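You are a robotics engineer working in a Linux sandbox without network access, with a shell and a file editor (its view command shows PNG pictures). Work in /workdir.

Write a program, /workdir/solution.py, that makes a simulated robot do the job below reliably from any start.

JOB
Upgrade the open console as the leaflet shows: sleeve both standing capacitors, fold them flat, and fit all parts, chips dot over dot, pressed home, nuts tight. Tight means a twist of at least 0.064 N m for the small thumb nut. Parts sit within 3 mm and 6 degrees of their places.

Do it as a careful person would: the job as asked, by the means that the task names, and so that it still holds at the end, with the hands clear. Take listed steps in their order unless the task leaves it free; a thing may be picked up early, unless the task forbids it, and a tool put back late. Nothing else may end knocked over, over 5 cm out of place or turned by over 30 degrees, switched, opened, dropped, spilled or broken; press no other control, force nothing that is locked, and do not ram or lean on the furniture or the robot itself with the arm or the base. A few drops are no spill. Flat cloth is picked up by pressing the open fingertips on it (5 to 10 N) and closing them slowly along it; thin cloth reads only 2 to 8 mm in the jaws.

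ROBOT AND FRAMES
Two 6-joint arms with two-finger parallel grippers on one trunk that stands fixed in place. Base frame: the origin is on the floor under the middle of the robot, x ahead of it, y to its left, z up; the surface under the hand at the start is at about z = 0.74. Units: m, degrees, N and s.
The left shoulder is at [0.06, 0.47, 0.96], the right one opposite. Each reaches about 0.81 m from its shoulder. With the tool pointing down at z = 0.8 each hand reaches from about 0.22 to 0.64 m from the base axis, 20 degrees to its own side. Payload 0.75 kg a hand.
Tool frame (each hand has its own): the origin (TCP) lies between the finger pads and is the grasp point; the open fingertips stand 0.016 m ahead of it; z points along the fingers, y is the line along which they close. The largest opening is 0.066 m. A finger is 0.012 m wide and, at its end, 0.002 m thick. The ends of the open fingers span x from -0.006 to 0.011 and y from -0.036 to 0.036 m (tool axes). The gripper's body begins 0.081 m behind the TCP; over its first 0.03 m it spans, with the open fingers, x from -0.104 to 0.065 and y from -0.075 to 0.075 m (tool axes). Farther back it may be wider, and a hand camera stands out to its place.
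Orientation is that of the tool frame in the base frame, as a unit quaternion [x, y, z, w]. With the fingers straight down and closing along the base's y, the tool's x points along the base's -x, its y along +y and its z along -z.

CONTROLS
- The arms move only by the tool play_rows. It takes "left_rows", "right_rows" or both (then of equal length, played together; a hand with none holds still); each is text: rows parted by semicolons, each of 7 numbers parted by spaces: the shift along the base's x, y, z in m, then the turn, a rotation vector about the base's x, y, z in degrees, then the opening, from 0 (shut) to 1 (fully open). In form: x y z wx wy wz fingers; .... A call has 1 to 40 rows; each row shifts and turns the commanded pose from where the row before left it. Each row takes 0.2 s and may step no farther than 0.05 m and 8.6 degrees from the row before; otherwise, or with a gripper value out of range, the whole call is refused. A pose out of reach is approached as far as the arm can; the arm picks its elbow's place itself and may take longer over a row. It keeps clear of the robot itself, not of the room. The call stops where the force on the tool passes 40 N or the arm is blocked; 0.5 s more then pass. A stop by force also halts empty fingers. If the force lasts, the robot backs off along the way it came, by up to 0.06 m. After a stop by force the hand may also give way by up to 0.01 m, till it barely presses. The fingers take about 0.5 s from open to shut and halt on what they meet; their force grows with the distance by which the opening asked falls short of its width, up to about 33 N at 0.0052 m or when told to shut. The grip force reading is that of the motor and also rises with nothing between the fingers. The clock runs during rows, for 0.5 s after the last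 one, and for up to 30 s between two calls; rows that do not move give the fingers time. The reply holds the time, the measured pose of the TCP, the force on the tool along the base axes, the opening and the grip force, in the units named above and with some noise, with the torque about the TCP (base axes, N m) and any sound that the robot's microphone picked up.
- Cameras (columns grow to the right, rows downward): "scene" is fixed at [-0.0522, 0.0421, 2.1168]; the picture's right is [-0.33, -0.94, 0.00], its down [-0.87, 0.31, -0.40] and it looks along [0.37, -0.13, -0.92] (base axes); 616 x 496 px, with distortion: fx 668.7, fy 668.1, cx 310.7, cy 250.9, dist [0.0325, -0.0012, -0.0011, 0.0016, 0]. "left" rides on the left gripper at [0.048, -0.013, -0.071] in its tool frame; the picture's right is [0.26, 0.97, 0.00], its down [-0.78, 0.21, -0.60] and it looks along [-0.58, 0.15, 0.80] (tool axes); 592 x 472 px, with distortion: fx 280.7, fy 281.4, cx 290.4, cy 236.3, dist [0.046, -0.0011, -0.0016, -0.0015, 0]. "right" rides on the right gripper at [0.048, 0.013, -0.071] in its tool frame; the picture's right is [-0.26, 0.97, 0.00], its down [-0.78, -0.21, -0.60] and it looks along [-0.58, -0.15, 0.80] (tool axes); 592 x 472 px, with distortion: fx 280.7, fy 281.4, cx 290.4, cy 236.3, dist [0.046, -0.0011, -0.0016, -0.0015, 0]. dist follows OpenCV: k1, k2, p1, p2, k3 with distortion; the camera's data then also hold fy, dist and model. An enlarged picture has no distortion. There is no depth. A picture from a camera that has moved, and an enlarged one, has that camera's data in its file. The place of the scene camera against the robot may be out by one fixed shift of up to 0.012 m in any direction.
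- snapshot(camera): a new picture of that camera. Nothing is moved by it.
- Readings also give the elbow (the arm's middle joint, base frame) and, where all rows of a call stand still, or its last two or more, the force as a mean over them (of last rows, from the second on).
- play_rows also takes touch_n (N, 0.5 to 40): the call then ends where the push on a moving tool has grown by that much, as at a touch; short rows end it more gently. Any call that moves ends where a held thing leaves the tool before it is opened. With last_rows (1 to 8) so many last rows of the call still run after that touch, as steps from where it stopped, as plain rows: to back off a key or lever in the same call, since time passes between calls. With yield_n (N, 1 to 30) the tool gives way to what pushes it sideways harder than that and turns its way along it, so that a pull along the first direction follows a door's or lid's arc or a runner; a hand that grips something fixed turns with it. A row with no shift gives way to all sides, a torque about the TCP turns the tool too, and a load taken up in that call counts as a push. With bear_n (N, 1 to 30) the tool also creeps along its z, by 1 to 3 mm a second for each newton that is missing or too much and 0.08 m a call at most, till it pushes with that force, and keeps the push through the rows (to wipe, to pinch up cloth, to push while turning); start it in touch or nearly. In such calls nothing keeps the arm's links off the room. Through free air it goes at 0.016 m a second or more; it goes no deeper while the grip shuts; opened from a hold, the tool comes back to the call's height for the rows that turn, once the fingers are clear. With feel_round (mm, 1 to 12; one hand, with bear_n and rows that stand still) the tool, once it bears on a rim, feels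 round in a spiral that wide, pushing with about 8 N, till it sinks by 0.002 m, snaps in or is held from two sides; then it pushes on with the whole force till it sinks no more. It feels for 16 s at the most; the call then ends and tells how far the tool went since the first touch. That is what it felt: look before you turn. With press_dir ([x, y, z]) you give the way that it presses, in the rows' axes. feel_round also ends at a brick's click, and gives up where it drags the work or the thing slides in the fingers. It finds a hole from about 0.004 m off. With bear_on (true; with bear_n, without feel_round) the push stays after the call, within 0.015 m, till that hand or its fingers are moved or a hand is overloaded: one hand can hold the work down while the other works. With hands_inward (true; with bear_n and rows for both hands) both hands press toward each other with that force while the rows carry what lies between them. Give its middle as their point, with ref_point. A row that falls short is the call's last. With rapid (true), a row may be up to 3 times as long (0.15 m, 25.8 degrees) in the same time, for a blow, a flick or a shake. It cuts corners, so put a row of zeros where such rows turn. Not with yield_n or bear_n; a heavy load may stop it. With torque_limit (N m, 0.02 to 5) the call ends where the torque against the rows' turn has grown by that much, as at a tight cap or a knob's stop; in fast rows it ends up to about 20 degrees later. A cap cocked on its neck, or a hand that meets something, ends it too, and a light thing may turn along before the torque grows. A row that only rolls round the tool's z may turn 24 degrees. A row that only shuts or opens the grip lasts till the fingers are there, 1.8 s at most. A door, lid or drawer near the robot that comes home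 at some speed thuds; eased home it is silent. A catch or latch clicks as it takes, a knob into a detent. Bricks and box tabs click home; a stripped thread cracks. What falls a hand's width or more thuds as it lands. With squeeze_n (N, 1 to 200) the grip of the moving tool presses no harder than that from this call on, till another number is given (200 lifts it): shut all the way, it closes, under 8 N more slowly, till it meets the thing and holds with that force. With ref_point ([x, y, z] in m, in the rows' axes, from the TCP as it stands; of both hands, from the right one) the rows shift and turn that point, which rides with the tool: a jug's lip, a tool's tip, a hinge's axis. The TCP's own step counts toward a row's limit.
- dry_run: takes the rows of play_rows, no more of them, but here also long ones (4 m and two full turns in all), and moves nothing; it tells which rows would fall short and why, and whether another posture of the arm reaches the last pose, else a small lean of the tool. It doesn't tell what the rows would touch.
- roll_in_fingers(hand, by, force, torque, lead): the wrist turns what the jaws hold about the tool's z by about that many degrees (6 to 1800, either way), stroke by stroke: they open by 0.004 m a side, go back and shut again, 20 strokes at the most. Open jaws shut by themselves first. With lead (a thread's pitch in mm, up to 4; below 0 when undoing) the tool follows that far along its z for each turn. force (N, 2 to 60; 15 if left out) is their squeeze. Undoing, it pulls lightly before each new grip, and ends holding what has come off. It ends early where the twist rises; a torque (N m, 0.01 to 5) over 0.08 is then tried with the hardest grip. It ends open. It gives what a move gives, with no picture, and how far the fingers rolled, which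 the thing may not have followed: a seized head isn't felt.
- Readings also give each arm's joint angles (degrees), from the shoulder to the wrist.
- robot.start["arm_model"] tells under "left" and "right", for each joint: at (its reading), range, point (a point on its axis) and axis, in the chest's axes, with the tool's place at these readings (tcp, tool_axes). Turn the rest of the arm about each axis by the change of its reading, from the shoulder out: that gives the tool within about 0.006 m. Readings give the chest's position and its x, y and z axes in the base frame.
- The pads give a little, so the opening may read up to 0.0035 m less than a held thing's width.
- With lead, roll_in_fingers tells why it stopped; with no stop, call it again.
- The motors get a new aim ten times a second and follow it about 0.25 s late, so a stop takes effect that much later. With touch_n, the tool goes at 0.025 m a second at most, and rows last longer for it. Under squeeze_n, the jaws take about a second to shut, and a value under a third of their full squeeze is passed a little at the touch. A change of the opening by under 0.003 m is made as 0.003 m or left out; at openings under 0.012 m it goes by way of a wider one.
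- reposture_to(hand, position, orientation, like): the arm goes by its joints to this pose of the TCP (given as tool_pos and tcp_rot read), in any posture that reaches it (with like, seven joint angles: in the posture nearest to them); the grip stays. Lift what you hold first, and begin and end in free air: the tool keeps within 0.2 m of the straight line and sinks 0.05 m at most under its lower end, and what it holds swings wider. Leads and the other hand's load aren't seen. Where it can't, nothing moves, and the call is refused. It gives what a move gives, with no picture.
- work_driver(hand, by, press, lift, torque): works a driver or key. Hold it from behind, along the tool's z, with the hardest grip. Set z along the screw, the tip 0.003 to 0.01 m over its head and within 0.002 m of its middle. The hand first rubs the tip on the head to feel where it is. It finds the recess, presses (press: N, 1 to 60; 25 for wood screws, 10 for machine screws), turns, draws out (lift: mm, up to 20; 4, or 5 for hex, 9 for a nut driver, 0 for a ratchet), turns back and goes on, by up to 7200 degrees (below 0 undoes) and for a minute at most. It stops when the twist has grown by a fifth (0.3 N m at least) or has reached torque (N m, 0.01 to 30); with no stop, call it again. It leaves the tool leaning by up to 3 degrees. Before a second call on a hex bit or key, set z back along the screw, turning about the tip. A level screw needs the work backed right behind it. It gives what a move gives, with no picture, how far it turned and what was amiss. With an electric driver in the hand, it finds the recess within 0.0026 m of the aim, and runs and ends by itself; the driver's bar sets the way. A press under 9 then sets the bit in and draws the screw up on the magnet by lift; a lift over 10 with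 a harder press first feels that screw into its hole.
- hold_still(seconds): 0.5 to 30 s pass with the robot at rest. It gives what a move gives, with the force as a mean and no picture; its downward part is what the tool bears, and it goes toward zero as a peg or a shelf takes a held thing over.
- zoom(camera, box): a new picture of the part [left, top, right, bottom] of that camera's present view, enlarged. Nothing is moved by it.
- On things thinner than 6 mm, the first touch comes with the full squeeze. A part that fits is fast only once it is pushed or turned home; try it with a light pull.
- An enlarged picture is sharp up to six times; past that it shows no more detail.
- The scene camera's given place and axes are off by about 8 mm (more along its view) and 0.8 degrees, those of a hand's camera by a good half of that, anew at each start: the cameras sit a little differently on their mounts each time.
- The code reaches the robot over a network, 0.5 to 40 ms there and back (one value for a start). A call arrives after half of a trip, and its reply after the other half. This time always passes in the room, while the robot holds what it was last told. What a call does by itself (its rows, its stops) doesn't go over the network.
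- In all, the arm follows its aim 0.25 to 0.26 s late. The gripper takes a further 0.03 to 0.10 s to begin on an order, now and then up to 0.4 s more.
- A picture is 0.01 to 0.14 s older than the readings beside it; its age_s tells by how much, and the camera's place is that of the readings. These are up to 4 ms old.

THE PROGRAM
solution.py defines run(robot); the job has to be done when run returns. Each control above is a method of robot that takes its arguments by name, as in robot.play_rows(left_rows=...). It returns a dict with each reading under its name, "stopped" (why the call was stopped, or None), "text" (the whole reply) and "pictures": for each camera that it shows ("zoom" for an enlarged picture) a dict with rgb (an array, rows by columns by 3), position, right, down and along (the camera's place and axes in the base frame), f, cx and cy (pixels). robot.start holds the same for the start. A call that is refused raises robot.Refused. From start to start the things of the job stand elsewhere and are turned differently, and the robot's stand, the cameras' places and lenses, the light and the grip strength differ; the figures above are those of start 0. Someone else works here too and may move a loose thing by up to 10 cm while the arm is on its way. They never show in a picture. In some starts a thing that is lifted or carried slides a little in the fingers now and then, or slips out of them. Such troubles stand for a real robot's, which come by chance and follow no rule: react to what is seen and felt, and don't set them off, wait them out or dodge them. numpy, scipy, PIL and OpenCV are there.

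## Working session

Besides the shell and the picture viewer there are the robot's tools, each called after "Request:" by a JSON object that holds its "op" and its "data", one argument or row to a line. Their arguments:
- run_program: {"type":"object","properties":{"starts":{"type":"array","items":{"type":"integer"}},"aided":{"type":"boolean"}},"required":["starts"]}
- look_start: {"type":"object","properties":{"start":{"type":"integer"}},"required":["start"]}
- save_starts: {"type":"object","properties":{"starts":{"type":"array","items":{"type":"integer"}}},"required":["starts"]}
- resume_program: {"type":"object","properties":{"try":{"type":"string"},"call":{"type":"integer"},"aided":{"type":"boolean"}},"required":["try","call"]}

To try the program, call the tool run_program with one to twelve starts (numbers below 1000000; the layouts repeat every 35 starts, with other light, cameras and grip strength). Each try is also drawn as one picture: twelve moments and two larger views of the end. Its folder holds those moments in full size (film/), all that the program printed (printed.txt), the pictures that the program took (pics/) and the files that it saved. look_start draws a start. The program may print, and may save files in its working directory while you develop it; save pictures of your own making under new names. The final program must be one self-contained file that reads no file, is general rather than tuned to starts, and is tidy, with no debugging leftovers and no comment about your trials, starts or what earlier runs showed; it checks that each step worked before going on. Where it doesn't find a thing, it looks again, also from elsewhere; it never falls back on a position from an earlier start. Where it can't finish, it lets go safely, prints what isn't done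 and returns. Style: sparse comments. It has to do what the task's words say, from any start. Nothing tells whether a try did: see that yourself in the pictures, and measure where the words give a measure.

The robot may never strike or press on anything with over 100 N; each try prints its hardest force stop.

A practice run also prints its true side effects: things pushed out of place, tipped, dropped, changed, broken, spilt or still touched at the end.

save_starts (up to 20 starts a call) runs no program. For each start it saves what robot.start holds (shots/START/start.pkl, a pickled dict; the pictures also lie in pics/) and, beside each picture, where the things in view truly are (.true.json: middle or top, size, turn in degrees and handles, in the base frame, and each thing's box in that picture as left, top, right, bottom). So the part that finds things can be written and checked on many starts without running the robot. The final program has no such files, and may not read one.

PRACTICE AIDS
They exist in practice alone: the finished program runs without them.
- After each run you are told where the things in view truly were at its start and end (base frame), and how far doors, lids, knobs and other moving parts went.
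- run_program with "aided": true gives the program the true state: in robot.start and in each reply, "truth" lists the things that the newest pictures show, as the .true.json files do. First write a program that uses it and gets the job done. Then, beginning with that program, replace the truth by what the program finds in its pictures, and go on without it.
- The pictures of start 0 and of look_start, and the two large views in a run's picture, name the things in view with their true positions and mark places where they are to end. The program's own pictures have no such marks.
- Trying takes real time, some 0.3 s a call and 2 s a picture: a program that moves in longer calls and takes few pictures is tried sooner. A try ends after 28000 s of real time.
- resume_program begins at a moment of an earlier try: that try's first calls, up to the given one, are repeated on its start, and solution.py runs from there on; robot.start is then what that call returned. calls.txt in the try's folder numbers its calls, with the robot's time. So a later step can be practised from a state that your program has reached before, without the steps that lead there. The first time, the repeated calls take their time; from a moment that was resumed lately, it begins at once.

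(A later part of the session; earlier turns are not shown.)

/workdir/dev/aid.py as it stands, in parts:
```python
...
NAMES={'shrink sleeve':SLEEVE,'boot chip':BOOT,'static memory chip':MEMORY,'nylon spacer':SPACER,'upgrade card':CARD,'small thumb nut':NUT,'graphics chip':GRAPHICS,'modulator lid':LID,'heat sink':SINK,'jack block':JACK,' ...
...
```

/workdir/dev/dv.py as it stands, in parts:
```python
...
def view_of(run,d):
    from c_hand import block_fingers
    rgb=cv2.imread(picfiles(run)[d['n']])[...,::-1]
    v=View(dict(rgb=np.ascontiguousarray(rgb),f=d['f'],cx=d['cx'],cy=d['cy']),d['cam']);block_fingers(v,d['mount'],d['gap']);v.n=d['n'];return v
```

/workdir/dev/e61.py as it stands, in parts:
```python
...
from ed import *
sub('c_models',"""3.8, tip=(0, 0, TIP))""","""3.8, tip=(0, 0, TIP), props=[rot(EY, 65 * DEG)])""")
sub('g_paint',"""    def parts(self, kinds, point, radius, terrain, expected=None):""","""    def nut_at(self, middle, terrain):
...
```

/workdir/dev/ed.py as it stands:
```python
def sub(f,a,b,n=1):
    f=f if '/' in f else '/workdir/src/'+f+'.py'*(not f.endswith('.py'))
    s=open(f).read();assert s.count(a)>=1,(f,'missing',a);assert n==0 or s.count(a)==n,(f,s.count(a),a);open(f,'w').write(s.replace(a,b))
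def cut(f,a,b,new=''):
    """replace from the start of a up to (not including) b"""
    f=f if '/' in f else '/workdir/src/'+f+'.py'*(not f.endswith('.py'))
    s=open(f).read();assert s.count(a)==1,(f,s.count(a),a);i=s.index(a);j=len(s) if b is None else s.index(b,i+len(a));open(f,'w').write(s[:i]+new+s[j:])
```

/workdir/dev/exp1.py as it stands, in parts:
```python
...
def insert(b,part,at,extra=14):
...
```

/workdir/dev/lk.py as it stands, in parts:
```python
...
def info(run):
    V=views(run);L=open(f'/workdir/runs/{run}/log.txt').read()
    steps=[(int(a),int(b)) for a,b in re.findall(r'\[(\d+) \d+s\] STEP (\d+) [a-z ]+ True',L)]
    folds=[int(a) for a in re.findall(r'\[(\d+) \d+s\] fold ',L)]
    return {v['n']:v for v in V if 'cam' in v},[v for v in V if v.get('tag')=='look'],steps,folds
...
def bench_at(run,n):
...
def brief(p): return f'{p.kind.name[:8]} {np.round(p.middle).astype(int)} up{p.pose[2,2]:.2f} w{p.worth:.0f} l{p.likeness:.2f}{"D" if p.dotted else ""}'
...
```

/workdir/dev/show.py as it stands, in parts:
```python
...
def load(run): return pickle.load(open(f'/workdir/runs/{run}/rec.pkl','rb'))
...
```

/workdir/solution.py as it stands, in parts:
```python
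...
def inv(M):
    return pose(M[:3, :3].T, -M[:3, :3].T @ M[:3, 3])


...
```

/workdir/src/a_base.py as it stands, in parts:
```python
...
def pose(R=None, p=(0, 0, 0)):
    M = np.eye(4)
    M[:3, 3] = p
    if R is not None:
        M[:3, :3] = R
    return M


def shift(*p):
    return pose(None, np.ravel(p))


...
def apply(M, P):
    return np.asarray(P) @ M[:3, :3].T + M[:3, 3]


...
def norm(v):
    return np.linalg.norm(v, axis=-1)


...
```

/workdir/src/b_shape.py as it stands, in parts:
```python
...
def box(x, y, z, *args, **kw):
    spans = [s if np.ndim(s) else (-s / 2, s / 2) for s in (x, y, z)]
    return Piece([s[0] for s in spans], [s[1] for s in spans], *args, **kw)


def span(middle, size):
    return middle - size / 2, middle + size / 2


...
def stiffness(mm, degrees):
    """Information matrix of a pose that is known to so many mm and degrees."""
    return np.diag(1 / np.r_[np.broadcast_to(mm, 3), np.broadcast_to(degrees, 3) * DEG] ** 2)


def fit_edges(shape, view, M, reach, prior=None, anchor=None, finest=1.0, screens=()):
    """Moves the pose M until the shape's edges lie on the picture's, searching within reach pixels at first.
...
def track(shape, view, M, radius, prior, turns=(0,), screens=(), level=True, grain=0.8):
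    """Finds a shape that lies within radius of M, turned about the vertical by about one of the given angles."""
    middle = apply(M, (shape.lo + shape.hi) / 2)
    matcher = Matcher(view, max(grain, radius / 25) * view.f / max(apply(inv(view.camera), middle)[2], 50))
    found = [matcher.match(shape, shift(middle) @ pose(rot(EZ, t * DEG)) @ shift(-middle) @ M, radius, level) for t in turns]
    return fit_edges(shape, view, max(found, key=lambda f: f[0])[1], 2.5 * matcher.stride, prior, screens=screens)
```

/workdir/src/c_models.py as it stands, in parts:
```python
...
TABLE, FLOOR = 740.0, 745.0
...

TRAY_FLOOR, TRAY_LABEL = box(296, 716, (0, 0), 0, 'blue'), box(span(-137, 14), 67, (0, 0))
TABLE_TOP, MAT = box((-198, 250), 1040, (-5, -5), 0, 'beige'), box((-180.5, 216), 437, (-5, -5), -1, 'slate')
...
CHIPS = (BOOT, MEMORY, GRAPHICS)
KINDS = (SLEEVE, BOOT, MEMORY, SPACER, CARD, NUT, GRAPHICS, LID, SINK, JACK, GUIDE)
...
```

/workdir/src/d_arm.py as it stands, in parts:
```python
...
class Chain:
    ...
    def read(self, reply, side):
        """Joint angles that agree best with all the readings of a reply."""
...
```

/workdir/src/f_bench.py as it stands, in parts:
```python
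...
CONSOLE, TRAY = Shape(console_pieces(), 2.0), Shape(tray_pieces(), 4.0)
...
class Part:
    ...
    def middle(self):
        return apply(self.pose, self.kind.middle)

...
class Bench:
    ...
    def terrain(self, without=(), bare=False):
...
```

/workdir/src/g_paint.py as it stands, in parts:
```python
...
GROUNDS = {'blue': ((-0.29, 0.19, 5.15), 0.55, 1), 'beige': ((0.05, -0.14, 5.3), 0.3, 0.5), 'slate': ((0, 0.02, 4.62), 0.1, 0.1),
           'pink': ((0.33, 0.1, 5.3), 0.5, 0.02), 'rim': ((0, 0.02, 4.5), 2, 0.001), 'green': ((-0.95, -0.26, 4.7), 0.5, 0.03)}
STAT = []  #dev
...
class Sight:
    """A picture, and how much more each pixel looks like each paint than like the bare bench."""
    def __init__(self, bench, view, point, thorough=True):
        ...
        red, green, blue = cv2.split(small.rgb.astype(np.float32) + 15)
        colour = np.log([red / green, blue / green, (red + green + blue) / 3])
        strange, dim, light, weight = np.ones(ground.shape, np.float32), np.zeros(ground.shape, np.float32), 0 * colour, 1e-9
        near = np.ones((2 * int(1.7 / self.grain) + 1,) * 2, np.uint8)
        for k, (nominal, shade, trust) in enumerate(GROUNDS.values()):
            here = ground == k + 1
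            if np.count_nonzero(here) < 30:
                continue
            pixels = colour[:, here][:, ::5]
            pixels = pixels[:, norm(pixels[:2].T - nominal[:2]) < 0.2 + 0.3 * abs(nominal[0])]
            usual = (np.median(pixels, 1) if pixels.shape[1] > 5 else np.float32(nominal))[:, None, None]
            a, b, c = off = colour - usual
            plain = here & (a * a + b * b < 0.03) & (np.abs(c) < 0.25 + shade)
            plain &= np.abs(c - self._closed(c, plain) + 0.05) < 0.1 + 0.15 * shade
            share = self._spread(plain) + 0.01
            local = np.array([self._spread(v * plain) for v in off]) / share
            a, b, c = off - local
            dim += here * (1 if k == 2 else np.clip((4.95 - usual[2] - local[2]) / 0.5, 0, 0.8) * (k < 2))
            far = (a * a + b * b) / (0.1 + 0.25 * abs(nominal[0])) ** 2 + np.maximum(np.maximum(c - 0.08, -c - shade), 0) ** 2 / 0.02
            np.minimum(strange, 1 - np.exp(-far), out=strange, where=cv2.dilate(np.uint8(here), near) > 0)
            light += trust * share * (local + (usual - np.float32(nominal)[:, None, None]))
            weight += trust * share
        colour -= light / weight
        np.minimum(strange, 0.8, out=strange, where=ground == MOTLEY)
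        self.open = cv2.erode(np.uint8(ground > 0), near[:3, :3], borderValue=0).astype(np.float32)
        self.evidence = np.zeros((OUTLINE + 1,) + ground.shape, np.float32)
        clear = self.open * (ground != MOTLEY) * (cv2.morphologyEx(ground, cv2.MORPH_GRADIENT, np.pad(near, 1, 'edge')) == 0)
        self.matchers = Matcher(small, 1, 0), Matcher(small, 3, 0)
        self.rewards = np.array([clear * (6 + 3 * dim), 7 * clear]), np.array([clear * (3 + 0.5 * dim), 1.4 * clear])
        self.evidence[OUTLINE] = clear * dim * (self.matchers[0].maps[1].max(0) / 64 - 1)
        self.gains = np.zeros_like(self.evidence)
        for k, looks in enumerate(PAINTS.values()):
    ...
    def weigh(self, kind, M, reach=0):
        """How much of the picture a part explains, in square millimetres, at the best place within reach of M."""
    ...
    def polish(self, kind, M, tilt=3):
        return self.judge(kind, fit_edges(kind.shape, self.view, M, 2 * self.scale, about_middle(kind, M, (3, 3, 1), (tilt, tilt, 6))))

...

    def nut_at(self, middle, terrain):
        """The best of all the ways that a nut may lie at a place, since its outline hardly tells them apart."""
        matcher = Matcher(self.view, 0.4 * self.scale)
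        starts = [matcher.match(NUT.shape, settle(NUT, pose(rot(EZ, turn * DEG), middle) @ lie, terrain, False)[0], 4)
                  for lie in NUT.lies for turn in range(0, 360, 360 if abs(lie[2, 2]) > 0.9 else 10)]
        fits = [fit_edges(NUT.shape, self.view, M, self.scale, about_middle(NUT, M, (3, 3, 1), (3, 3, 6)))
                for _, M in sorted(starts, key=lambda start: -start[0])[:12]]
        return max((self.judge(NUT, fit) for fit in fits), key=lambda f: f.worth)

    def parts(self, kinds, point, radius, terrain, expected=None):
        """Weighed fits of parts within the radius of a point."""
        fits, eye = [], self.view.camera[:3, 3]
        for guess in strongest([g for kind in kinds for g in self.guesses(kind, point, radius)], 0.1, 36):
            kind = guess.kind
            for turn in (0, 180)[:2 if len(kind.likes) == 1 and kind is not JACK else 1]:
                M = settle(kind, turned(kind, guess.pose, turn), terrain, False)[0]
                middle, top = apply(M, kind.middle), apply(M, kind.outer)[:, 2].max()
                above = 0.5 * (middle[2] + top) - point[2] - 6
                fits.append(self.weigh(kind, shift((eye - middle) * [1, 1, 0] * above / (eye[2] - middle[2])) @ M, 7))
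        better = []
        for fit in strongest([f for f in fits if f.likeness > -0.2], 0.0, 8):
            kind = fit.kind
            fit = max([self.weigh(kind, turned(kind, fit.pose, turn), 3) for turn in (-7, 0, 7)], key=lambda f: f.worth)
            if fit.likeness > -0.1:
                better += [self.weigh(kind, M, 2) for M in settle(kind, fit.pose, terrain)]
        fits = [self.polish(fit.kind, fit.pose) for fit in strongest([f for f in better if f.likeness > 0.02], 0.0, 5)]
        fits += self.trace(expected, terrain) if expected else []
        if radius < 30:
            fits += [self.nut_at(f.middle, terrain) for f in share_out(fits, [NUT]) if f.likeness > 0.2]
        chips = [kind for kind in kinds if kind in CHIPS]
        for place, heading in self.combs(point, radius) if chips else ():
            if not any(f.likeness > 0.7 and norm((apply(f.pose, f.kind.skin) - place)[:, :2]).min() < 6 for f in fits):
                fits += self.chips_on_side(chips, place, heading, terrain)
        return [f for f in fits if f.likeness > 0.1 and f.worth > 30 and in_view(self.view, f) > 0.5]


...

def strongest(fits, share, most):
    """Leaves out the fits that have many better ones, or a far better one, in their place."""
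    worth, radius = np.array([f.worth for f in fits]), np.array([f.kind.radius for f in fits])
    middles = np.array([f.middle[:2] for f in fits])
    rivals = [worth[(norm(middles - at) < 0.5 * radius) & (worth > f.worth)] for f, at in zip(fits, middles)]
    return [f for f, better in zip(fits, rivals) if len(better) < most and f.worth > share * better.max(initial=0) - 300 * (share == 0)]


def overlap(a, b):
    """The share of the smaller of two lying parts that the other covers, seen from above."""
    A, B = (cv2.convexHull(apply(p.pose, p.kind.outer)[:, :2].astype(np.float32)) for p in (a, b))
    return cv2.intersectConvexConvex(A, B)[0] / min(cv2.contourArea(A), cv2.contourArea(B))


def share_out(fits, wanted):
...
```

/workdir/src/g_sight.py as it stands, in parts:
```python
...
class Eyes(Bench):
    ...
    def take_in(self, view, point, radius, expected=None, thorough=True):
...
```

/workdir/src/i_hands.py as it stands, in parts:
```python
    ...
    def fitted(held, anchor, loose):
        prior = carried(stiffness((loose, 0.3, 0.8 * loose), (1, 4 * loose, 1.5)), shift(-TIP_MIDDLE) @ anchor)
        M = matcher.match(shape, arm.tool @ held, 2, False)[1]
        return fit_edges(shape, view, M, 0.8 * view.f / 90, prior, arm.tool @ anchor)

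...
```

View /tmp/m.png

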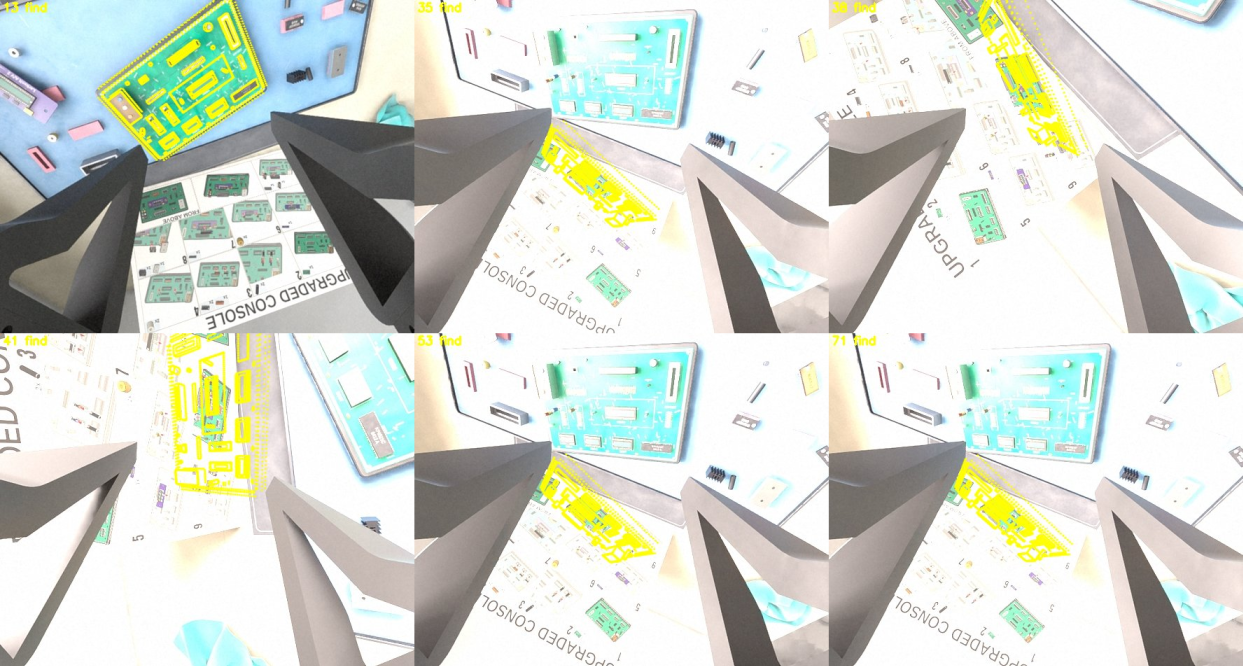

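```bash
cd /workdir; cat > dev/t63.py <<'EOF'
import sys; sys.path[:0]=['/workdir/dev','/workdir/src']
from lk import *
import time,glob
def search(view,aim,radius=130,step=4):
    fit=track(CONSOLE,view,shift(aim[0],aim[1],FLOOR),radius,stiffness(30,8),range(0,360,step))
    return fit_edges(CONSOLE,view,fit.pose,12,stiffness(30,8))
runs=sorted(os.path.basename(r) for r in glob.glob('/workdir/runs/01[1-5]_*'))
runs=['015_start22']+runs
for run in runs[int(sys.argv[1])::2]:
    L=open(f'/workdir/runs/{run}/log.txt').read()
    cams=info(run)[0]
    for n,sc in re.findall(r'\[(\d+) \d+s\] find (.*)',L)[:4]:
        if int(n) not in cams: continue
        view=view_of(run,cams[int(n)]);t=time.time()
        f=search(view,[470,-50])
        print(run,n,cams[int(n)]['side'],'old',max(map(float,re.findall(r'float64\(([\d.]+)\)',sc)),default=0).__round__(2),'new',round(f.score,2),np.round(f.pose[:3,3]),round(np.degrees(np.arctan2(f.pose[1,0],f.pose[0,0]))),f'{time.time()-t:.1f}s',flush=True)
EOF
export OMP_NUM_THREADS=1 OPENBLAS_NUM_THREADS=1; (python3 dev/t63.py 0 > /tmp/a0.txt 2>&1 & python3 dev/t63.py 1 > /tmp/a1.txt 2>&1; wait); sort /tmp/a0.txt /tmp/a1.txt
```

```text
011_start113 13 right old 0.73 new 0.73 [425. -51. 744.] -89 4.9s
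011_start113 35 left old 0.72 new 0.72 [433. -39. 737.] -88 4.9s
011_start114 13 right old 0.69 new 0.69 [495. -53. 749.] -93 4.6s
011_start114 35 left old 0.7 new 0.7 [473. -54. 747.] -88 4.8s
011_start151 13 right old 0.69 new 0.69 [474. -27. 750.] -91 4.5s
011_start151 35 left old 0.7 new 0.69 [477. -38. 739.] -93 4.9s
011_start152 13 right old 0.76 new 0.76 [476. -47. 747.] -91 4.9s
011_start152 36 left old 0.56 new 0.56 [487. -65. 752.] -90 4.6s
011_start188 13 right old 0.65 new 0.65 [458. -42. 747.] -89 4.8s
011_start188 36 left old 0.68 new 0.68 [478. -34. 739.] -93 4.9s
011_start192 13 right old 0.73 new 0.73 [461. -51. 744.] -92 5.0s
011_start192 36 left old 0.73 new 0.73 [480. -68. 755.] -90 5.0s
011_start210 13 right old 0.61 new 0.61 [436. -75. 744.] 88 4.9s
011_start210 35 left old 0.68 new 0.68 [428. -72. 747.] 88 5.1s
011_start216 13 right old 0.76 new 0.76 [464. -97. 739.] -90 4.5s
011_start216 36 left old 0.58 new 0.38 [482. -82. 751.] -87 4.5s
011_start39 13 right old 0.72 new 0.72 [460. -84. 743.] 94 5.3s
011_start39 36 left old 0.64 new 0.64 [473. -73. 746.] 92 4.3s
011_start50 13 right old 0.6 new 0.6 [497. -62. 741.] -88 4.9s
011_start50 35 left old 0.67 new 0.67 [481. -40. 738.] -92 5.0s
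011_start84 13 right old 0.69 new 0.4 [537. -55. 745.] -89 4.6s
011_start84 35 left old 0.72 new 0.3 [523. -38. 758.] -98 4.9s
011_start86 13 right old 0.75 new 0.75 [417. -23. 749.] -88 4.8s
011_start86 36 left old 0.72 new 0.2 [494.  64. 737.] -174 4.9s
012_start0 13 right old 0.74 new 0.73 [436. -74. 745.] 88 4.7s
012_start0 36 left old 0.67 new 0.66 [428. -72. 747.] 88 4.8s
012_start13 13 right old 0.75 new 0.75 [459. -42. 747.] -88 4.8s
012_start13 35 left old 0.57 new 0.57 [479. -34. 740.] -93 5.1s
012_start2 13 right old 0.76 new 0.42 [504. -61. 740.] -94 4.9s
012_start2 36 left old 0.66 new 0.37 [511. -57. 750.] -89 5.2s
012_start5 13 right old 0.62 new 0.62 [459. -35. 749.] -89 5.0s
012_start5 36 left old 0.72 new 0.72 [474. -62. 752.] -89 4.9s
013_start1 13 right old 0.74 new 0.74 [493. -66. 742.] -91 5.0s
013_start1 36 left old 0.75 new 0.75 [474. -45. 744.] -83 4.6s
013_start13 13 right old 0.75 new 0.75 [459. -42. 747.] -88 4.6s
013_start13 35 left old 0.57 new 0.57 [479. -34. 740.] -93 5.0s
013_start14 13 right old 0.73 new 0.4 [531. -56. 745.] -85 4.8s
013_start14 36 left old 0.6 new 0.33 [522. -55. 747.] -93 4.9s
013_start15 13 right old 0.71 new 0.71 [496. -62. 741.] -88 4.9s
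013_start15 36 left old 0.73 new 0.72 [482. -39. 738.] -92 5.1s
013_start3 13 right old 0.69 new 0.37 [ 508. -108.  741.] -90 4.9s
013_start3 35 left old 0.64 new 0.39 [ 524. -101.  753.] -84 4.8s
013_start4 13 right old 0.68 new 0.68 [460. -84. 743.] 94 4.9s
013_start4 35 left old 0.65 new 0.65 [474. -70. 745.] 92 5.4s
013_start5 13 right old 0.62 new 0.62 [459. -36. 749.] -89 5.2s
013_start5 36 left old 0.72 new 0.72 [475. -62. 752.] -89 5.6s
013_start6 13 right old 0.71 new 0.71 [463. -94. 745.] -90 5.3s
013_start6 36 left old 0.61 new 0.61 [489. -85. 734.] -90 5.1s
013_start7 13 right old 0.74 new 0.73 [467. -38. 748.] -87 5.2s
013_start7 36 left old 0.66 new 0.26 [557. -78. 729.] 88 5.7s
013_start8 13 right old 0.68 new 0.24 [493. -50. 739.] 94 4.8s
013_start8 35 left old 0.75 new 0.74 [433. -38. 737.] -88 5.5s
014_start10 13 right old 0.61 new 0.35 [520. -32. 752.] -88 5.3s
014_start10 36 left old 0.68 new 0.37 [515. -52. 753.] -87 5.4s
014_start11 13 right old 0.69 new 0.69 [474. -27. 751.] -91 5.2s
014_start11 35 left old 0.73 new 0.73 [477. -40. 740.] -93 4.8s
014_start12 13 right old 0.71 new 0.71 [478. -45. 746.] -91 5.5s
014_start12 36 left old 0.7 new 0.7 [485. -63. 751.] -90 5.6s
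014_start16 13 right old 0.72 new 0.72 [417. -23. 750.] -88 4.8s
014_start16 36 left old 0.7 new 0.7 [427. -20. 743.] -85 4.8s
014_start17 13 right old 0.67 new 0.67 [462. -50. 744.] -92 5.0s
014_start17 36 left old 0.74 new 0.74 [479. -68. 754.] -89 5.5s
014_start18 13 right old 0.68 new 0.68 [491. -34. 741.] 101 5.0s
014_start18 35 left old 0.54 new 0.54 [470. -27. 748.] 98 5.0s
014_start19 13 right old 0.75 new 0.75 [485. -53. 744.] -88 4.8s
014_start19 36 left old 0.74 new 0.74 [480. -59. 748.] -90 4.9s
014_start4 13 right old 0.68 new 0.68 [460. -83. 743.] 94 5.1s
014_start4 35 left old 0.66 new 0.66 [474. -71. 745.] 92 5.2s
014_start7 13 right old 0.73 new 0.73 [467. -38. 748.] -87 4.8s
014_start7 35 left old 0.67 new 0.25 [547. -62. 753.] 85 5.0s
014_start9 13 right old 0.75 new 0.75 [494. -55. 745.] -94 5.0s
014_start9 35 left old 0.73 new 0.73 [473. -53. 748.] -88 4.8s
015_start1 13 right old 0.74 new 0.74 [493. -66. 742.] -91 4.7s
015_start1 36 left old 0.75 new 0.75 [474. -45. 744.] -83 5.0s
015_start10 13 right old 0.6 new 0.34 [520. -32. 752.] -87 4.7s
015_start10 36 left old 0.68 new 0.37 [515. -52. 753.] -87 4.9s
015_start15 13 right old 0.71 new 0.7 [496. -61. 741.] -88 4.8s
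015_start15 36 left old 0.72 new 0.72 [482. -39. 738.] -92 4.7s
015_start16 13 right old 0.72 new 0.72 [417. -23. 750.] -88 4.8s
015_start16 35 left old 0.7 new 0.7 [427. -20. 743.] -85 4.7s
015_start18 13 right old 0.69 new 0.69 [491. -33. 741.] 101 5.0s
015_start18 35 left old 0.52 new 0.52 [470. -27. 748.] 98 4.7s
015_start20 13 right old 0.77 new 0.77 [474. -53. 744.] -90 5.1s
015_start20 36 left old 0.65 new 0.65 [475. -37. 738.] -90 5.0s
015_start21 13 right old 0.74 new 0.74 [480. -53. 744.] -88 4.9s
015_start21 35 left old 0.69 new 0.69 [495. -41. 738.] -89 5.8s
015_start22 13 right old 0.65 new 0.64 [484. -81. 740.] 106 4.9s
015_start22 13 right old 0.65 new 0.64 [484. -81. 740.] 106 5.1s
015_start22 35 left old 0.23 new 0.17 [420. -10. 720.] -169 4.9s
015_start22 35 left old 0.23 new 0.17 [420. -10. 720.] -169 5.1s
015_start22 38 left old 0.23 new 0.28 [474.  21. 756.] 108 4.7s
015_start22 38 left old 0.23 new 0.28 [474.  21. 756.] 108 5.4s
015_start22 41 left old 0.1 new 0.33 [475. -67. 764.] 107 4.7s
015_start22 41 left old 0.1 new 0.33 [475. -67. 764.] 107 4.8s
015_start23 13 right old 0.66 new 0.66 [510. -41. 744.] -167 5.7s
015_start23 36 left old 0.64 new 0.64 [505. -47. 754.] -161 5.1s
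015_start24 13 right old 0.65 new 0.65 [482. -51. 744.] -89 4.7s
015_start24 36 left old 0.72 new 0.72 [478. -60. 749.] -91 4.8s
015_start3 13 right old 0.7 new 0.37 [ 509. -109.  741.] -90 4.6s
015_start3 36 left old 0.65 new 0.3 [516. -89. 759.] -93 5.5s
```

```bash
cd /workdir; cat > dev/t64.py <<'EOF'
"""offline survey: t64.py TAG part nparts [runs...]"""
import sys,os; sys.path[:0]=['/workdir/dev',os.environ.get('SRC','/workdir/src')]
import h_plan
from lk import *
import time,glob,json
RUNS='015_start21 015_start23 015_start20 015_start24 015_start15 015_start1 015_start3 015_start10 015_start16 015_start18 014_start11 014_start12 014_start17 014_start19 014_start9 014_start4 014_start7 013_start13 013_start14 013_start5 013_start6 013_start8 012_start0 012_start2 011_start113 011_start114 011_start151 011_start152 011_start188 011_start192 011_start210 011_start216 011_start39 011_start50 011_start84 011_start86'.split()
def truth(s):
    l=s%35;T={}
    for d in (l,350+l):
        for f in glob.glob(f'/workdir/shots/{d}/pics/000_*.true.json'):
            for t in json.load(open(f))['things']:
                if t['name'] in NAMES: T[t['name'],tuple(np.round(t['centre'],2))]=(NAMES[t['name']],np.array(t['centre'])*1000)
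    out=[]
    for k,c in T.values():
        if not any(k is a and norm(c-b)<6 for a,b in out): out.append((k,c))
    return out
def survey(run):
    cams,looks,_,_=info(run);b=None
    for l in looks:
        if l['radius']!=80 or l['n']>looks[0]['n']: break
        c,view,st=bench_at(run,l['seen']);b=b or c
        b.take_in(view,l['point'],80,thorough=False)
    return b
if __name__=='__main__':
    tag=sys.argv[1];runs=sys.argv[4:] or RUNS
    os.makedirs(f'/tmp/sv/{tag}',exist_ok=True)
    for run in runs[int(sys.argv[2])::int(sys.argv[3])]:
        t=time.time();b=survey(run);T=truth(int(run.split('start')[1]))
        ok=lambda p:any(k is p.kind and norm((c-p.middle)[:2])<22 for k,c in T)
        near=lambda p:min((norm((c-p.middle)[:2]),k.name) for k,c in T)
        s=f'{run} {time.time()-t:.0f}s truth {len(T)} right {sum(map(ok,b.loose))}\n'
        for p in b.loose:
            if not ok(p): s+=f'    WRONG {brief(p)} near {near(p)[1]} {near(p)[0]:.0f}\n'
        for p in b.clutter:
            if near(p)[0]>22: s+=f'    phantom {brief(p)} tray {np.round(apply(inv(b.tray),p.middle))}\n'
        for k,c in T:
            if not any(k is p.kind and norm((c-p.middle)[:2])<22 for p in b.loose): s+=f'    missed {k.name} {np.round(c)} clues {[brief(p) for p in b.clues if norm((c-p.middle)[:2])<22]}\n'
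        s+='    weak '+'; '.join(brief(p) for p in b.loose if ok(p) and p.likeness<0.45)+'\n'
        open(f'/tmp/sv/{tag}/{run}.txt','w').write(s)
        pickle.dump([(p.kind.name,p.pose,p.worth,p.area) for p in b.clues],open(f'/tmp/sv/{tag}/{run}.pkl','wb'))
EOF
cp -r src old/src_015b; export OMP_NUM_THREADS=1 OPENBLAS_NUM_THREADS=1; time SRC=/workdir/old/src_015b python3 dev/t64.py base 0 1 015_start21; cat /tmp/sv/base/*.txt; (SRC=/workdir/old/src_015b nohup python3 dev/t64.py base 1 2 > /tmp/b1.txt 2>&1 &) ; (SRC=/workdir/old/src_015b nohup python3 dev/t64.py base 0 2 > /tmp/b0.txt 2>&1 &)
```

```text
015_start21 130s truth 15 right 14
    missed sleeve [521. 320. 744.] clues ['boot chi [520 318 744] up-1.00 w210 l0.31', 'boot chi [520 318 744] up-1.00 w210 l0.31', 'memory c [515 318 744] up-1.00 w214 l0.37', 'memory c [515 318 744] up-1.00 w214 l0.37', 'graphics [527 316 744] up-1.00 w284 l0.33', 'graphics [527 316 744] up-1.00 w284 l0.33', 'heat sin [515 319 753] up1.00 w370 l0.59', 'graphics [527 317 744] up1.00 w394 l0.48', 'graphics [525 316 753] up0.88 w390 l0.54', 'graphics [525 316 753] up0.88 w425 l0.58D', 'graphics [528 317 744] up-1.00 w416 l0.54', 'graphics [528 317 744] up-1.00 w416 l0.54', 'graphics [504 316 744] up-1.00 w228 l0.25', 'graphics [504 316 744] up-1.00 w228 l0.25', 'heat sin [515 320 753] up1.00 w443 l0.66']
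    weak 
real	2m12.960s
user	2m6.925s
sys	0m5.305s
```

```bash
cd /workdir; pkill -f t64.py; cat dev/t62.py; cat > dev/t65.py <<'EOF'
import sys; sys.path[:0]=['/workdir/dev','/workdir/src']
from lk import *
run=sys.argv[1];P=np.array(sys.argv[2:5],float);nmax=int(sys.argv[5])
cams,looks,_,_=info(run)
print([(l['seen'],l['radius']) for l in looks if l['n']<=nmax and norm(l['point'][:2]-P[:2])<l['radius']*1.3])
EOF
python3 dev/t65.py 015_start21 520 318 745 5000; python3 dev/t65.py 015_start23 300 -60 745 300
```

```text
import sys; sys.path[:0]=['/workdir/dev','/workdir/src']
from lk import *
import g_paint,time
ims=[]
run=sys.argv[1];P=np.array(sys.argv[2:5],float)
for n in map(int,sys.argv[5:]):
    b,view,st=bench_at(run,n)
    s=Sight(b,view,P,False)
    ev=cv2.resize(np.uint8(np.clip(128+127*s.evidence[1],0,255)),view.rgb.shape[1::-1])
    u=view.project(P).astype(int);r=int(50*s.scale)
    c=lambda im:cv2.resize(cv2.getRectSubPix(im,(2*r,2*r),tuple(map(float,u))),(400,400))
    ims+=[c(np.ascontiguousarray(view.rgb[...,::-1])),c(cv2.cvtColor(ev,cv2.COLOR_GRAY2BGR))]
    px=view.soft(2)[u[1],u[0]]+15; print(n,px,np.log([px[0]/px[1],px[2]/px[1],px.mean()]))
    px=np.median(view.rgb.reshape(-1,3),0)+15; print(' median',px,np.log([px[0]/px[1],px[2]/px[1],px.mean()]))
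sheet(ims,'/tmp/m.png',4,(400,400))
[(70, 80), (67, 80), (348, 70), (360, 70), (448, 80), (451, 80), (604, 70)]
[(100, 80), (139, 42)]
```

```bash
cd /workdir; python3 dev/t62.py 015_start21 520 318 745 70 67 348 360 448 604
```

```text
70 [93.29 90.42 87.13] [ 0.03 -0.04  4.5 ]
 median [221. 207. 184.] [ 0.07 -0.12  5.32]
67 [57.89 55.82 52.97] [ 0.04 -0.05  4.02]
 median [191. 180. 166.] [ 0.06 -0.08  5.19]
348 [58.56 56.3  53.39] [ 0.04 -0.05  4.03]
 median [138. 172. 170.] [-0.22 -0.01  5.08]
360 [101.41  98.12  94.77] [ 0.03 -0.03  4.59]
 median [202. 190. 169.] [ 0.06 -0.12  5.23]
448 [88.69 85.76 83.07] [ 0.03 -0.03  4.45]
 median [211. 199. 175.] [ 0.06 -0.13  5.27]
604 [49.69 48.23 46.83] [ 0.03 -0.03  3.88]
 median [132. 170. 173.] [-0.25  0.02  5.06]
```

View /tmp/m.png

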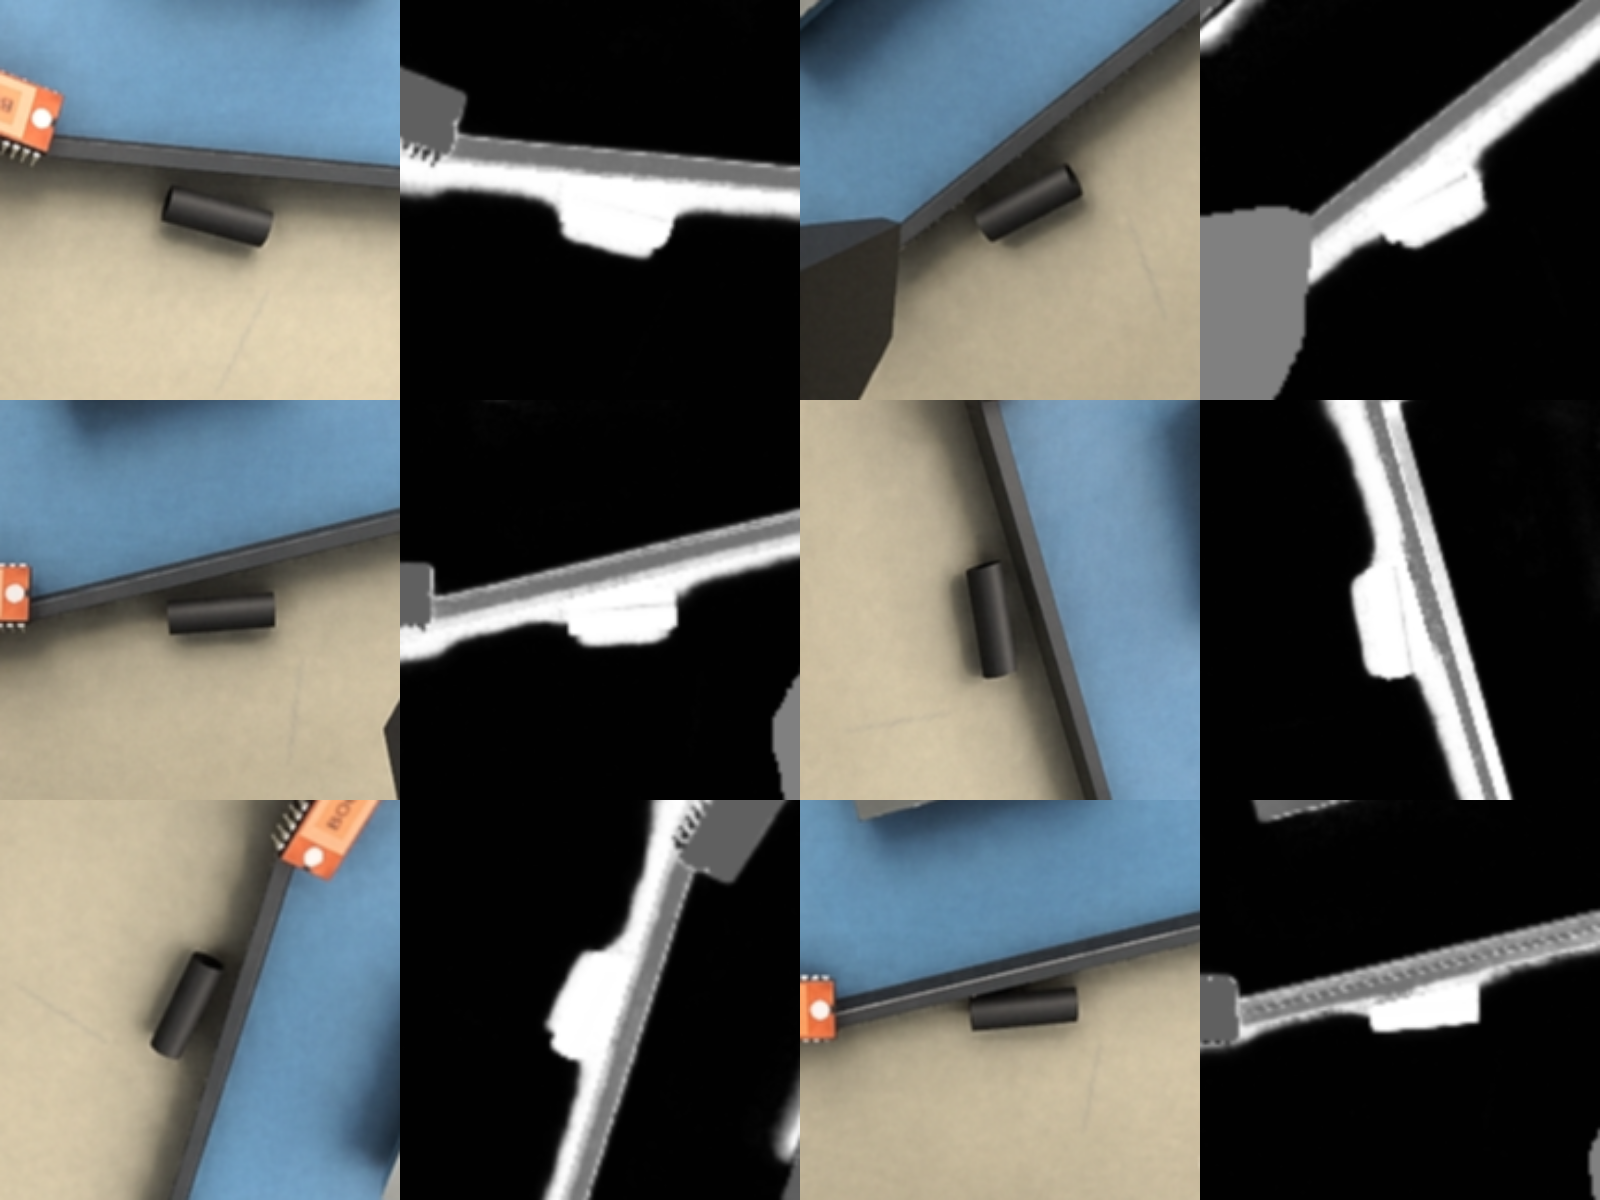

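```bash
cd /workdir; rm -rf /tmp/s1; cp -r src /tmp/s1; python3 - <<'EOF'
p='/tmp/s1/g_paint.py';t=open(p).read()
t=t.replace("            a, b, c = off = colour - usual\n","            STAT.append((k,usual.ravel()-nominal,pixels.shape[1]/max(1,np.count_nonzero(here)//5),np.count_nonzero(here)));continue\n            a, b, c = off = colour - usual\n")
t=t.replace("        colour -= light / weight\n","        return\n")
open(p,'w').write(t)
EOF
cat > dev/t66.py <<'EOF'
import sys,os; sys.path[:0]=['/workdir/dev','/tmp/s1']
import h_plan,g_paint
from t64 import *
out=[]
for run in RUNS[int(sys.argv[1])::2]:
    cams,looks,_,_=info(run)
    L=[l for l in looks if abs(l['point'][1]+50)>170]
    for l in L[:12:3]+[l for l in L if l['radius']==24][:2]:
        b,view,st=bench_at(run,l['seen']);g_paint.STAT.clear()
        Sight(b,view,l['point'],False);out.append((run,l['seen'],list(g_paint.STAT)))
pickle.dump(out,open(f'/tmp/c{sys.argv[1]}.pkl','wb'))
EOF
export OMP_NUM_THREADS=1 OPENBLAS_NUM_THREADS=1; time (python3 dev/t66.py 0 & python3 dev/t66.py 1; wait); python3 - <<'EOF'
import pickle,numpy as np
np.set_printoptions(precision=2,suppress=True,linewidth=170)
D=pickle.load(open('/tmp/c0.pkl','rb'))+pickle.load(open('/tmp/c1.pkl','rb'))
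rows=[]
for run,n,S in D:
    d={k:(u,s,c) for k,u,s,c in S}
    if 3 in d and 0 in d: rows.append((run,n,d[0][0],d[3][0],d[3][1],d[3][2]))
B=np.array([r[2] for r in rows]);P=np.array([r[3] for r in rows])
print(len(rows));print('blue',np.percentile(B,[1,10,50,90,99],0));print('pink',np.percentile(P,[1,10,50,90,99],0));print('diff',np.percentile(P-B,[1,5,10,50,90,99],0))
for r in rows:
    if np.linalg.norm((r[3]-r[2])[:2])>0.15 or (r[3]-r[2])[2]<-0.3: print(*r[:4],round(r[4],2),r[5])
EOF
```

```text
leaflet 41.1635779062907 43.81477020263672
leaflet 33.0002459526062 34.728173713684086
leaflet 33.0 36.504624414443974
leaflet 38.47765235900878 32.22653818130493
leaflet 46.19565588633219 39.49575535774231
leaflet 46.385957177480066 31.346124649047848
leaflet 23.161969820658367 30.665763206481934
leaflet 35.805077139536536 28.637612724304198
leaflet 40.85915705362956 32.924402503967286
leaflet 28.200000000000003 41.67815580368042
leaflet 33.43105065027873 35.039247264862055
leaflet 49.2 42.92515542984009
leaflet 49.199999999999996 57.86459984779357
leaflet 38.236976210276296 44.12355766296387
126
blue [[-0.09 -0.18 -0.41]
 [-0.05 -0.06 -0.13]
 [ 0.    0.    0.03]
 [ 0.05  0.06  0.2 ]
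 [ 0.17  0.07  0.36]]
pink [[-0.26 -0.08 -0.84]
 [-0.09 -0.06 -0.33]
 [ 0.01  0.    0.  ]
 [ 0.1   0.04  0.13]
 [ 0.17  0.06  0.22]]
diff [[-0.3  -0.06 -0.84]
 [-0.25 -0.04 -0.49]
 [-0.14 -0.03 -0.31]
 [ 0.03 -0.02 -0.04]
 [ 0.11  0.03  0.03]
 [ 0.12  0.15  0.11]]
015_start21 116 [ 0.04 -0.02  0.18] [-0.16 -0.02 -0.28] 0.31 2877
015_start3 118 [-0.01  0.01 -0.08] [-0.25  0.04 -0.56] 0.1 3381
015_start3 109 [0.   0.   0.05] [-0.03 -0.02 -0.48] 0.4 1973
014_start17 118 [-0.01 -0.   -0.1 ] [-0.2  0.  -0.5] 0.27 3131
014_start9 117 [-0.01  0.01  0.03] [-0.26  0.02 -0.84] 0.07 2850
013_start14 118 [ 0.   -0.03 -0.22] [-0.23  0.03 -1.04] 0.12 2911
013_start6 117 [-0.02  0.06  0.03] [-0.28  0.04  0.1 ] 0.03 3340
015_start23 127 [ 0.19 -0.1  -0.13] [ 0.15 -0.07 -0.44] 0.48 2223
015_start23 118 [ 0.21 -0.11  0.02] [-0.1  -0.17 -0.82] 0.2 3393
015_start1 120 [ 0.04 -0.08  0.2 ] [-0.02 -0.02 -0.11] 0.76 2679
015_start1 83 [ 0.04 -0.12  0.32] [-0.17 -0.08  0.18] 0.93 5464
015_start1 74 [ 0.05 -0.15  0.34] [0. 0. 0.] 0.0 3770
015_start1 286 [ 0.04 -0.18  0.36] [-0.23 -0.08  0.23] 0.64 6753
015_start10 117 [ 0.01 -0.01 -0.12] [-0.24  0.03 -0.71] 0.12 3321
015_start18 120 [0.02 0.04 0.13] [ 0.05  0.06 -0.36] 0.38 3108
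015_start18 254 [ 0.08 -0.17  0.36] [-0.24 -0.01  0.26] 0.6 7555
014_start12 285 [ 0.07 -0.19  0.37] [-0.01  0.07 -0.22] 0.2 11299
012_start2 117 [ 0.02 -0.02  0.06] [-0.24  0.03 -0.38] 0.09 3379
012_start2 80 [ 0.06 -0.08  0.27] [-0.14 -0.07  0.18] 0.8 5020
real	0m18.315s
user	0m30.889s
sys	0m2.224s
```

```bash
cd /workdir; python3 - <<'EOF'
import sys; sys.path.insert(0,'/workdir/dev')
from ed import *
sub('g_paint',"""           'pink': ((0.33, 0.1, 5.3), 0.5, 0.02), 'rim': ((0, 0.02, 4.5), 2, 0.001), 'green': ((-0.95, -0.26, 4.7), 0.5, 0.03)}""",
"""           'pink': ((0.33, 0.1, 5.3), 0.5, 0.02), 'rim': ((0, 0.02, 4.5), 2, 0.001), 'green': ((-0.95, -0.26, 4.7), 0.5, 0.03),
           'paper': ((0.03, -0.05, 5.5), 0.8, 0.001)}""")
sub('c_models',"box(span(-137, 14), 67, (0, 0))","box(span(-137, 14), 67, (0, 0), 0, 'paper')")
sub('g_paint',"""            pixels = colour[:, here][:, ::5]
            pixels = pixels[:, norm(pixels[:2].T - nominal[:2]) < 0.2 + 0.3 * abs(nominal[0])]
            usual = (np.median(pixels, 1) if pixels.shape[1] > 5 else np.float32(nominal))[:, None, None]
""","""            pixels, cast = colour[:, here][:, ::5].T - nominal, light.sum((1, 2)) / np.sum(weight)
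            bare = (norm(pixels[:, :2]) < 0.2 + 0.3 * abs(nominal[0])) & ((pixels[:, 2] > cast[2] - shade) | (trust >= 0.1))
            usual = np.float32(nominal + (np.median(pixels[bare], 0) if bare.sum() > 5 and bare.mean() > 0.05 else cast))[:, None, None]
""")
cut('g_paint',"def strongest(fits, share, most):","def overlap(a, b):",'''def strongest(fits, share, most):
    """Leaves out the fits that have many better ones, or a far better one, in their place, unless they are the closest likeness."""
    worth, likeness, radius = np.reshape([(f.worth, f.likeness, f.kind.radius) for f in fits], (-1, 3)).T
    middles, kept = np.array([f.middle[:2] for f in fits]), []
    for fit, at in zip(fits, middles):
        near = norm(middles - at) < 0.5 * radius
        better = worth[near & (worth > fit.worth)]
        closest = fit.likeness > 0.4 and np.sum(likeness[near] > fit.likeness) < min(most, 3) - 1
        if closest or (len(better) < most and fit.worth > share * better.max(initial=0) - 300 * (share == 0)):
            kept.append(fit)
    return kept


''')
sub('g_paint',"""        chips = [kind for kind in kinds if kind in CHIPS]
        for place""","""        chips = [kind for kind in kinds if kind in CHIPS]
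        for fit in strongest([f for f in fits if f.kind in CHIPS and f.likeness > 0.3 and abs(f.pose[2, 2]) > 0.7], 0.0, 1):
            fits += [self.recast(fit, kind) for kind in chips if kind is not fit.kind]
        for place""")
sub('g_paint',"""    def nut_at(self""",'''    def recast(self, fit, kind):
        """A chip of another length that shares an end with the one that was fitted."""
        step = kind.outer[:, 0].max() - fit.kind.outer[:, 0].max()
        best = max((self.weigh(kind, fit.pose @ shift(end * step, 0, 0), 1) for end in (-1, 1)), key=lambda f: f.worth)
        return self.polish(kind, best.pose) if best.likeness > 0.2 else best

    def nut_at(self''')
EOF
cat dev/ed.py; sed -n '/^def strongest/,/^def overlap/p' src/g_paint.py; python3 dev/t62.py 015_start23 305 -55 745 100 139; python3 - <<'EOF'
import sys; sys.path[:0]=['/workdir/dev','/workdir/src']
from lk import *
import time
for run,ns,P in (('015_start23',(118,),None),('015_start23',(100,139),(305,-55)),('015_start21',(70,67,348,360,448),(520,318))):
  for n in ns:
    b,view,st=bench_at(run,n);t=time.time()
    f=Sight(b,view,st['point'],st['radius']!=80).parts(KINDS,st['point'],st['radius'],b.terrain(bare=True))
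    print(run,n,f'{time.time()-t:.1f}s',[brief(p) for p in f if (P is None and p.kind in CHIPS) or (P and norm(p.middle[:2]-P)<35)])
EOF
```

```text
def sub(f,a,b,n=1):
    f=f if '/' in f else '/workdir/src/'+f+'.py'*(not f.endswith('.py'))
    s=open(f).read();assert s.count(a)>=1,(f,'missing',a);assert n==0 or s.count(a)==n,(f,s.count(a),a);open(f,'w').write(s.replace(a,b))
def cut(f,a,b,new=''):
    """replace from the start of a up to (not including) b"""
    f=f if '/' in f else '/workdir/src/'+f+'.py'*(not f.endswith('.py'))
    s=open(f).read();assert s.count(a)==1,(f,s.count(a),a);i=s.index(a);j=len(s) if b is None else s.index(b,i+len(a));open(f,'w').write(s[:i]+new+s[j:])
def strongest(fits, share, most):
    """Leaves out the fits that have many better ones, or a far better one, in their place, unless they are the closest likeness."""
    worth, likeness, radius = np.reshape([(f.worth, f.likeness, f.kind.radius) for f in fits], (-1, 3)).T
    middles, kept = np.array([f.middle[:2] for f in fits]), []
    for fit, at in zip(fits, middles):
        near = norm(middles - at) < 0.5 * radius
        better = worth[near & (worth > fit.worth)]
        closest = fit.likeness > 0.4 and np.sum(likeness[near] > fit.likeness) < min(most, 3) - 1
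        if closest or (len(better) < most and fit.worth > share * better.max(initial=0) - 300 * (share == 0)):
            kept.append(fit)
    return kept


def overlap(a, b):
100 [269.81 227.87 182.51] [ 0.17 -0.22  5.42]
 median [ 99. 116.  94.] [-0.16 -0.21  4.63]
139 [269.73 231.67 185.24] [ 0.15 -0.22  5.43]
 median [103.  97.  86.] [ 0.06 -0.12  4.56]
015_start23 118 7.7s ['boot chi [ 465 -247  753] up-0.03 w323 l0.82', 'graphics [ 465 -247  753] up-0.03 w332 l0.61']
015_start23 100 10.5s []
015_start23 139 6.0s []
015_start21 70 4.5s ['sleeve [515 321 744] up-0.00 w376 l1.27', 'boot chi [520 318 744] up-1.00 w210 l0.31', 'boot chi [520 318 744] up-1.00 w210 l0.31', 'memory c [515 318 744] up-1.00 w214 l0.37', 'memory c [515 318 744] up-1.00 w214 l0.37', 'graphics [527 316 744] up-1.00 w284 l0.33', 'graphics [527 316 744] up-1.00 w284 l0.33', 'heat sin [515 319 753] up1.00 w370 l0.59', 'boot chi [519 317 744] up-1.00 w286 l0.45', 'memory c [516 318 744] up-1.00 w248 l0.43']
015_start21 67 5.7s ['sleeve [515 323 744] up-0.00 w460 l1.60', 'graphics [527 317 744] up1.00 w394 l0.48', 'graphics [525 316 753] up0.88 w390 l0.54', 'graphics [525 316 753] up0.88 w425 l0.58D', 'graphics [528 317 744] up-1.00 w416 l0.54', 'graphics [528 317 744] up-1.00 w416 l0.54', 'graphics [504 316 744] up-1.00 w228 l0.25', 'graphics [504 316 744] up-1.00 w228 l0.25', 'heat sin [515 320 753] up1.00 w443 l0.66', 'memory c [515 318 752] up0.88 w359 l0.65D']
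015_start21 348 9.1s ['sleeve [516 322 744] up0.00 w317 l1.17', 'sleeve [515 321 744] up0.00 w142 l0.52', 'boot chi [520 318 744] up-1.00 w218 l0.35', 'boot chi [520 318 744] up-1.00 w218 l0.35', 'memory c [517 319 744] up-1.00 w229 l0.42', 'memory c [517 319 744] up-1.00 w229 l0.42', 'graphics [528 315 753] up0.88 w215 l0.26D', 'boot chi [520 318 744] up-1.00 w221 l0.36', 'graphics [528 318 744] up-1.00 w156 l0.18', 'boot chi [520 318 744] up-1.00 w221 l0.36', 'graphics [528 318 744] up-1.00 w156 l0.18']
015_start21 360 6.2s ['sleeve [516 321 744] up-0.00 w379 l1.28', 'sleeve [517 321 744] up0.01 w366 l1.24', 'boot chi [519 316 744] up-1.00 w271 l0.41', 'boot chi [519 316 744] up-1.00 w271 l0.41', 'graphics [505 316 744] up1.00 w157 l0.16', 'graphics [506 317 753] up0.87 w159 l0.17', 'graphics [505 315 744] up1.00 w338 l0.35D', 'graphics [529 316 744] up1.00 w195 l0.19', 'graphics [530 318 753] up0.87 w230 l0.23D', 'graphics [504 314 744] up-1.00 w244 l0.27', 'graphics [504 314 744] up-1.00 w244 l0.27', 'graphics [528 316 744] up-1.00 w316 l0.34', 'graphics [528 316 744] up-1.00 w316 l0.34', 'memory c [514 317 744] up1.00 w268 l0.43D', 'boot chi [520 317 744] up-1.00 w281 l0.42', 'memory c [517 318 744] up-1.00 w290 l0.50', 'boot chi [520 317 744] up-1.00 w281 l0.42', 'memory c [517 318 744] up-1.00 w290 l0.50']
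015_start21 448 4.0s ['sleeve [517 321 744] up0.01 w550 l1.97', 'sleeve [517 321 744] up-0.01 w525 l1.89', 'memory c [517 318 744] up-1.00 w360 l0.70', 'memory c [517 318 744] up-1.00 w360 l0.70', 'graphics [530 315 744] up1.00 w183 l0.21', 'graphics [506 315 744] up1.00 w150 l0.17D', 'graphics [509 313 753] up0.87 w112 l0.14D', 'graphics [528 316 744] up-1.00 w373 l0.46', 'graphics [528 316 744] up-1.00 w373 l0.46', 'graphics [505 315 744] up-1.00 w163 l0.20', 'graphics [505 315 744] up-1.00 w163 l0.20', 'graphics [507 316 754] up-0.86 w108 l0.14', 'boot chi [520 316 744] up-1.00 w289 l0.48', 'memory c [517 318 744] up-1.00 w328 l0.64']
```

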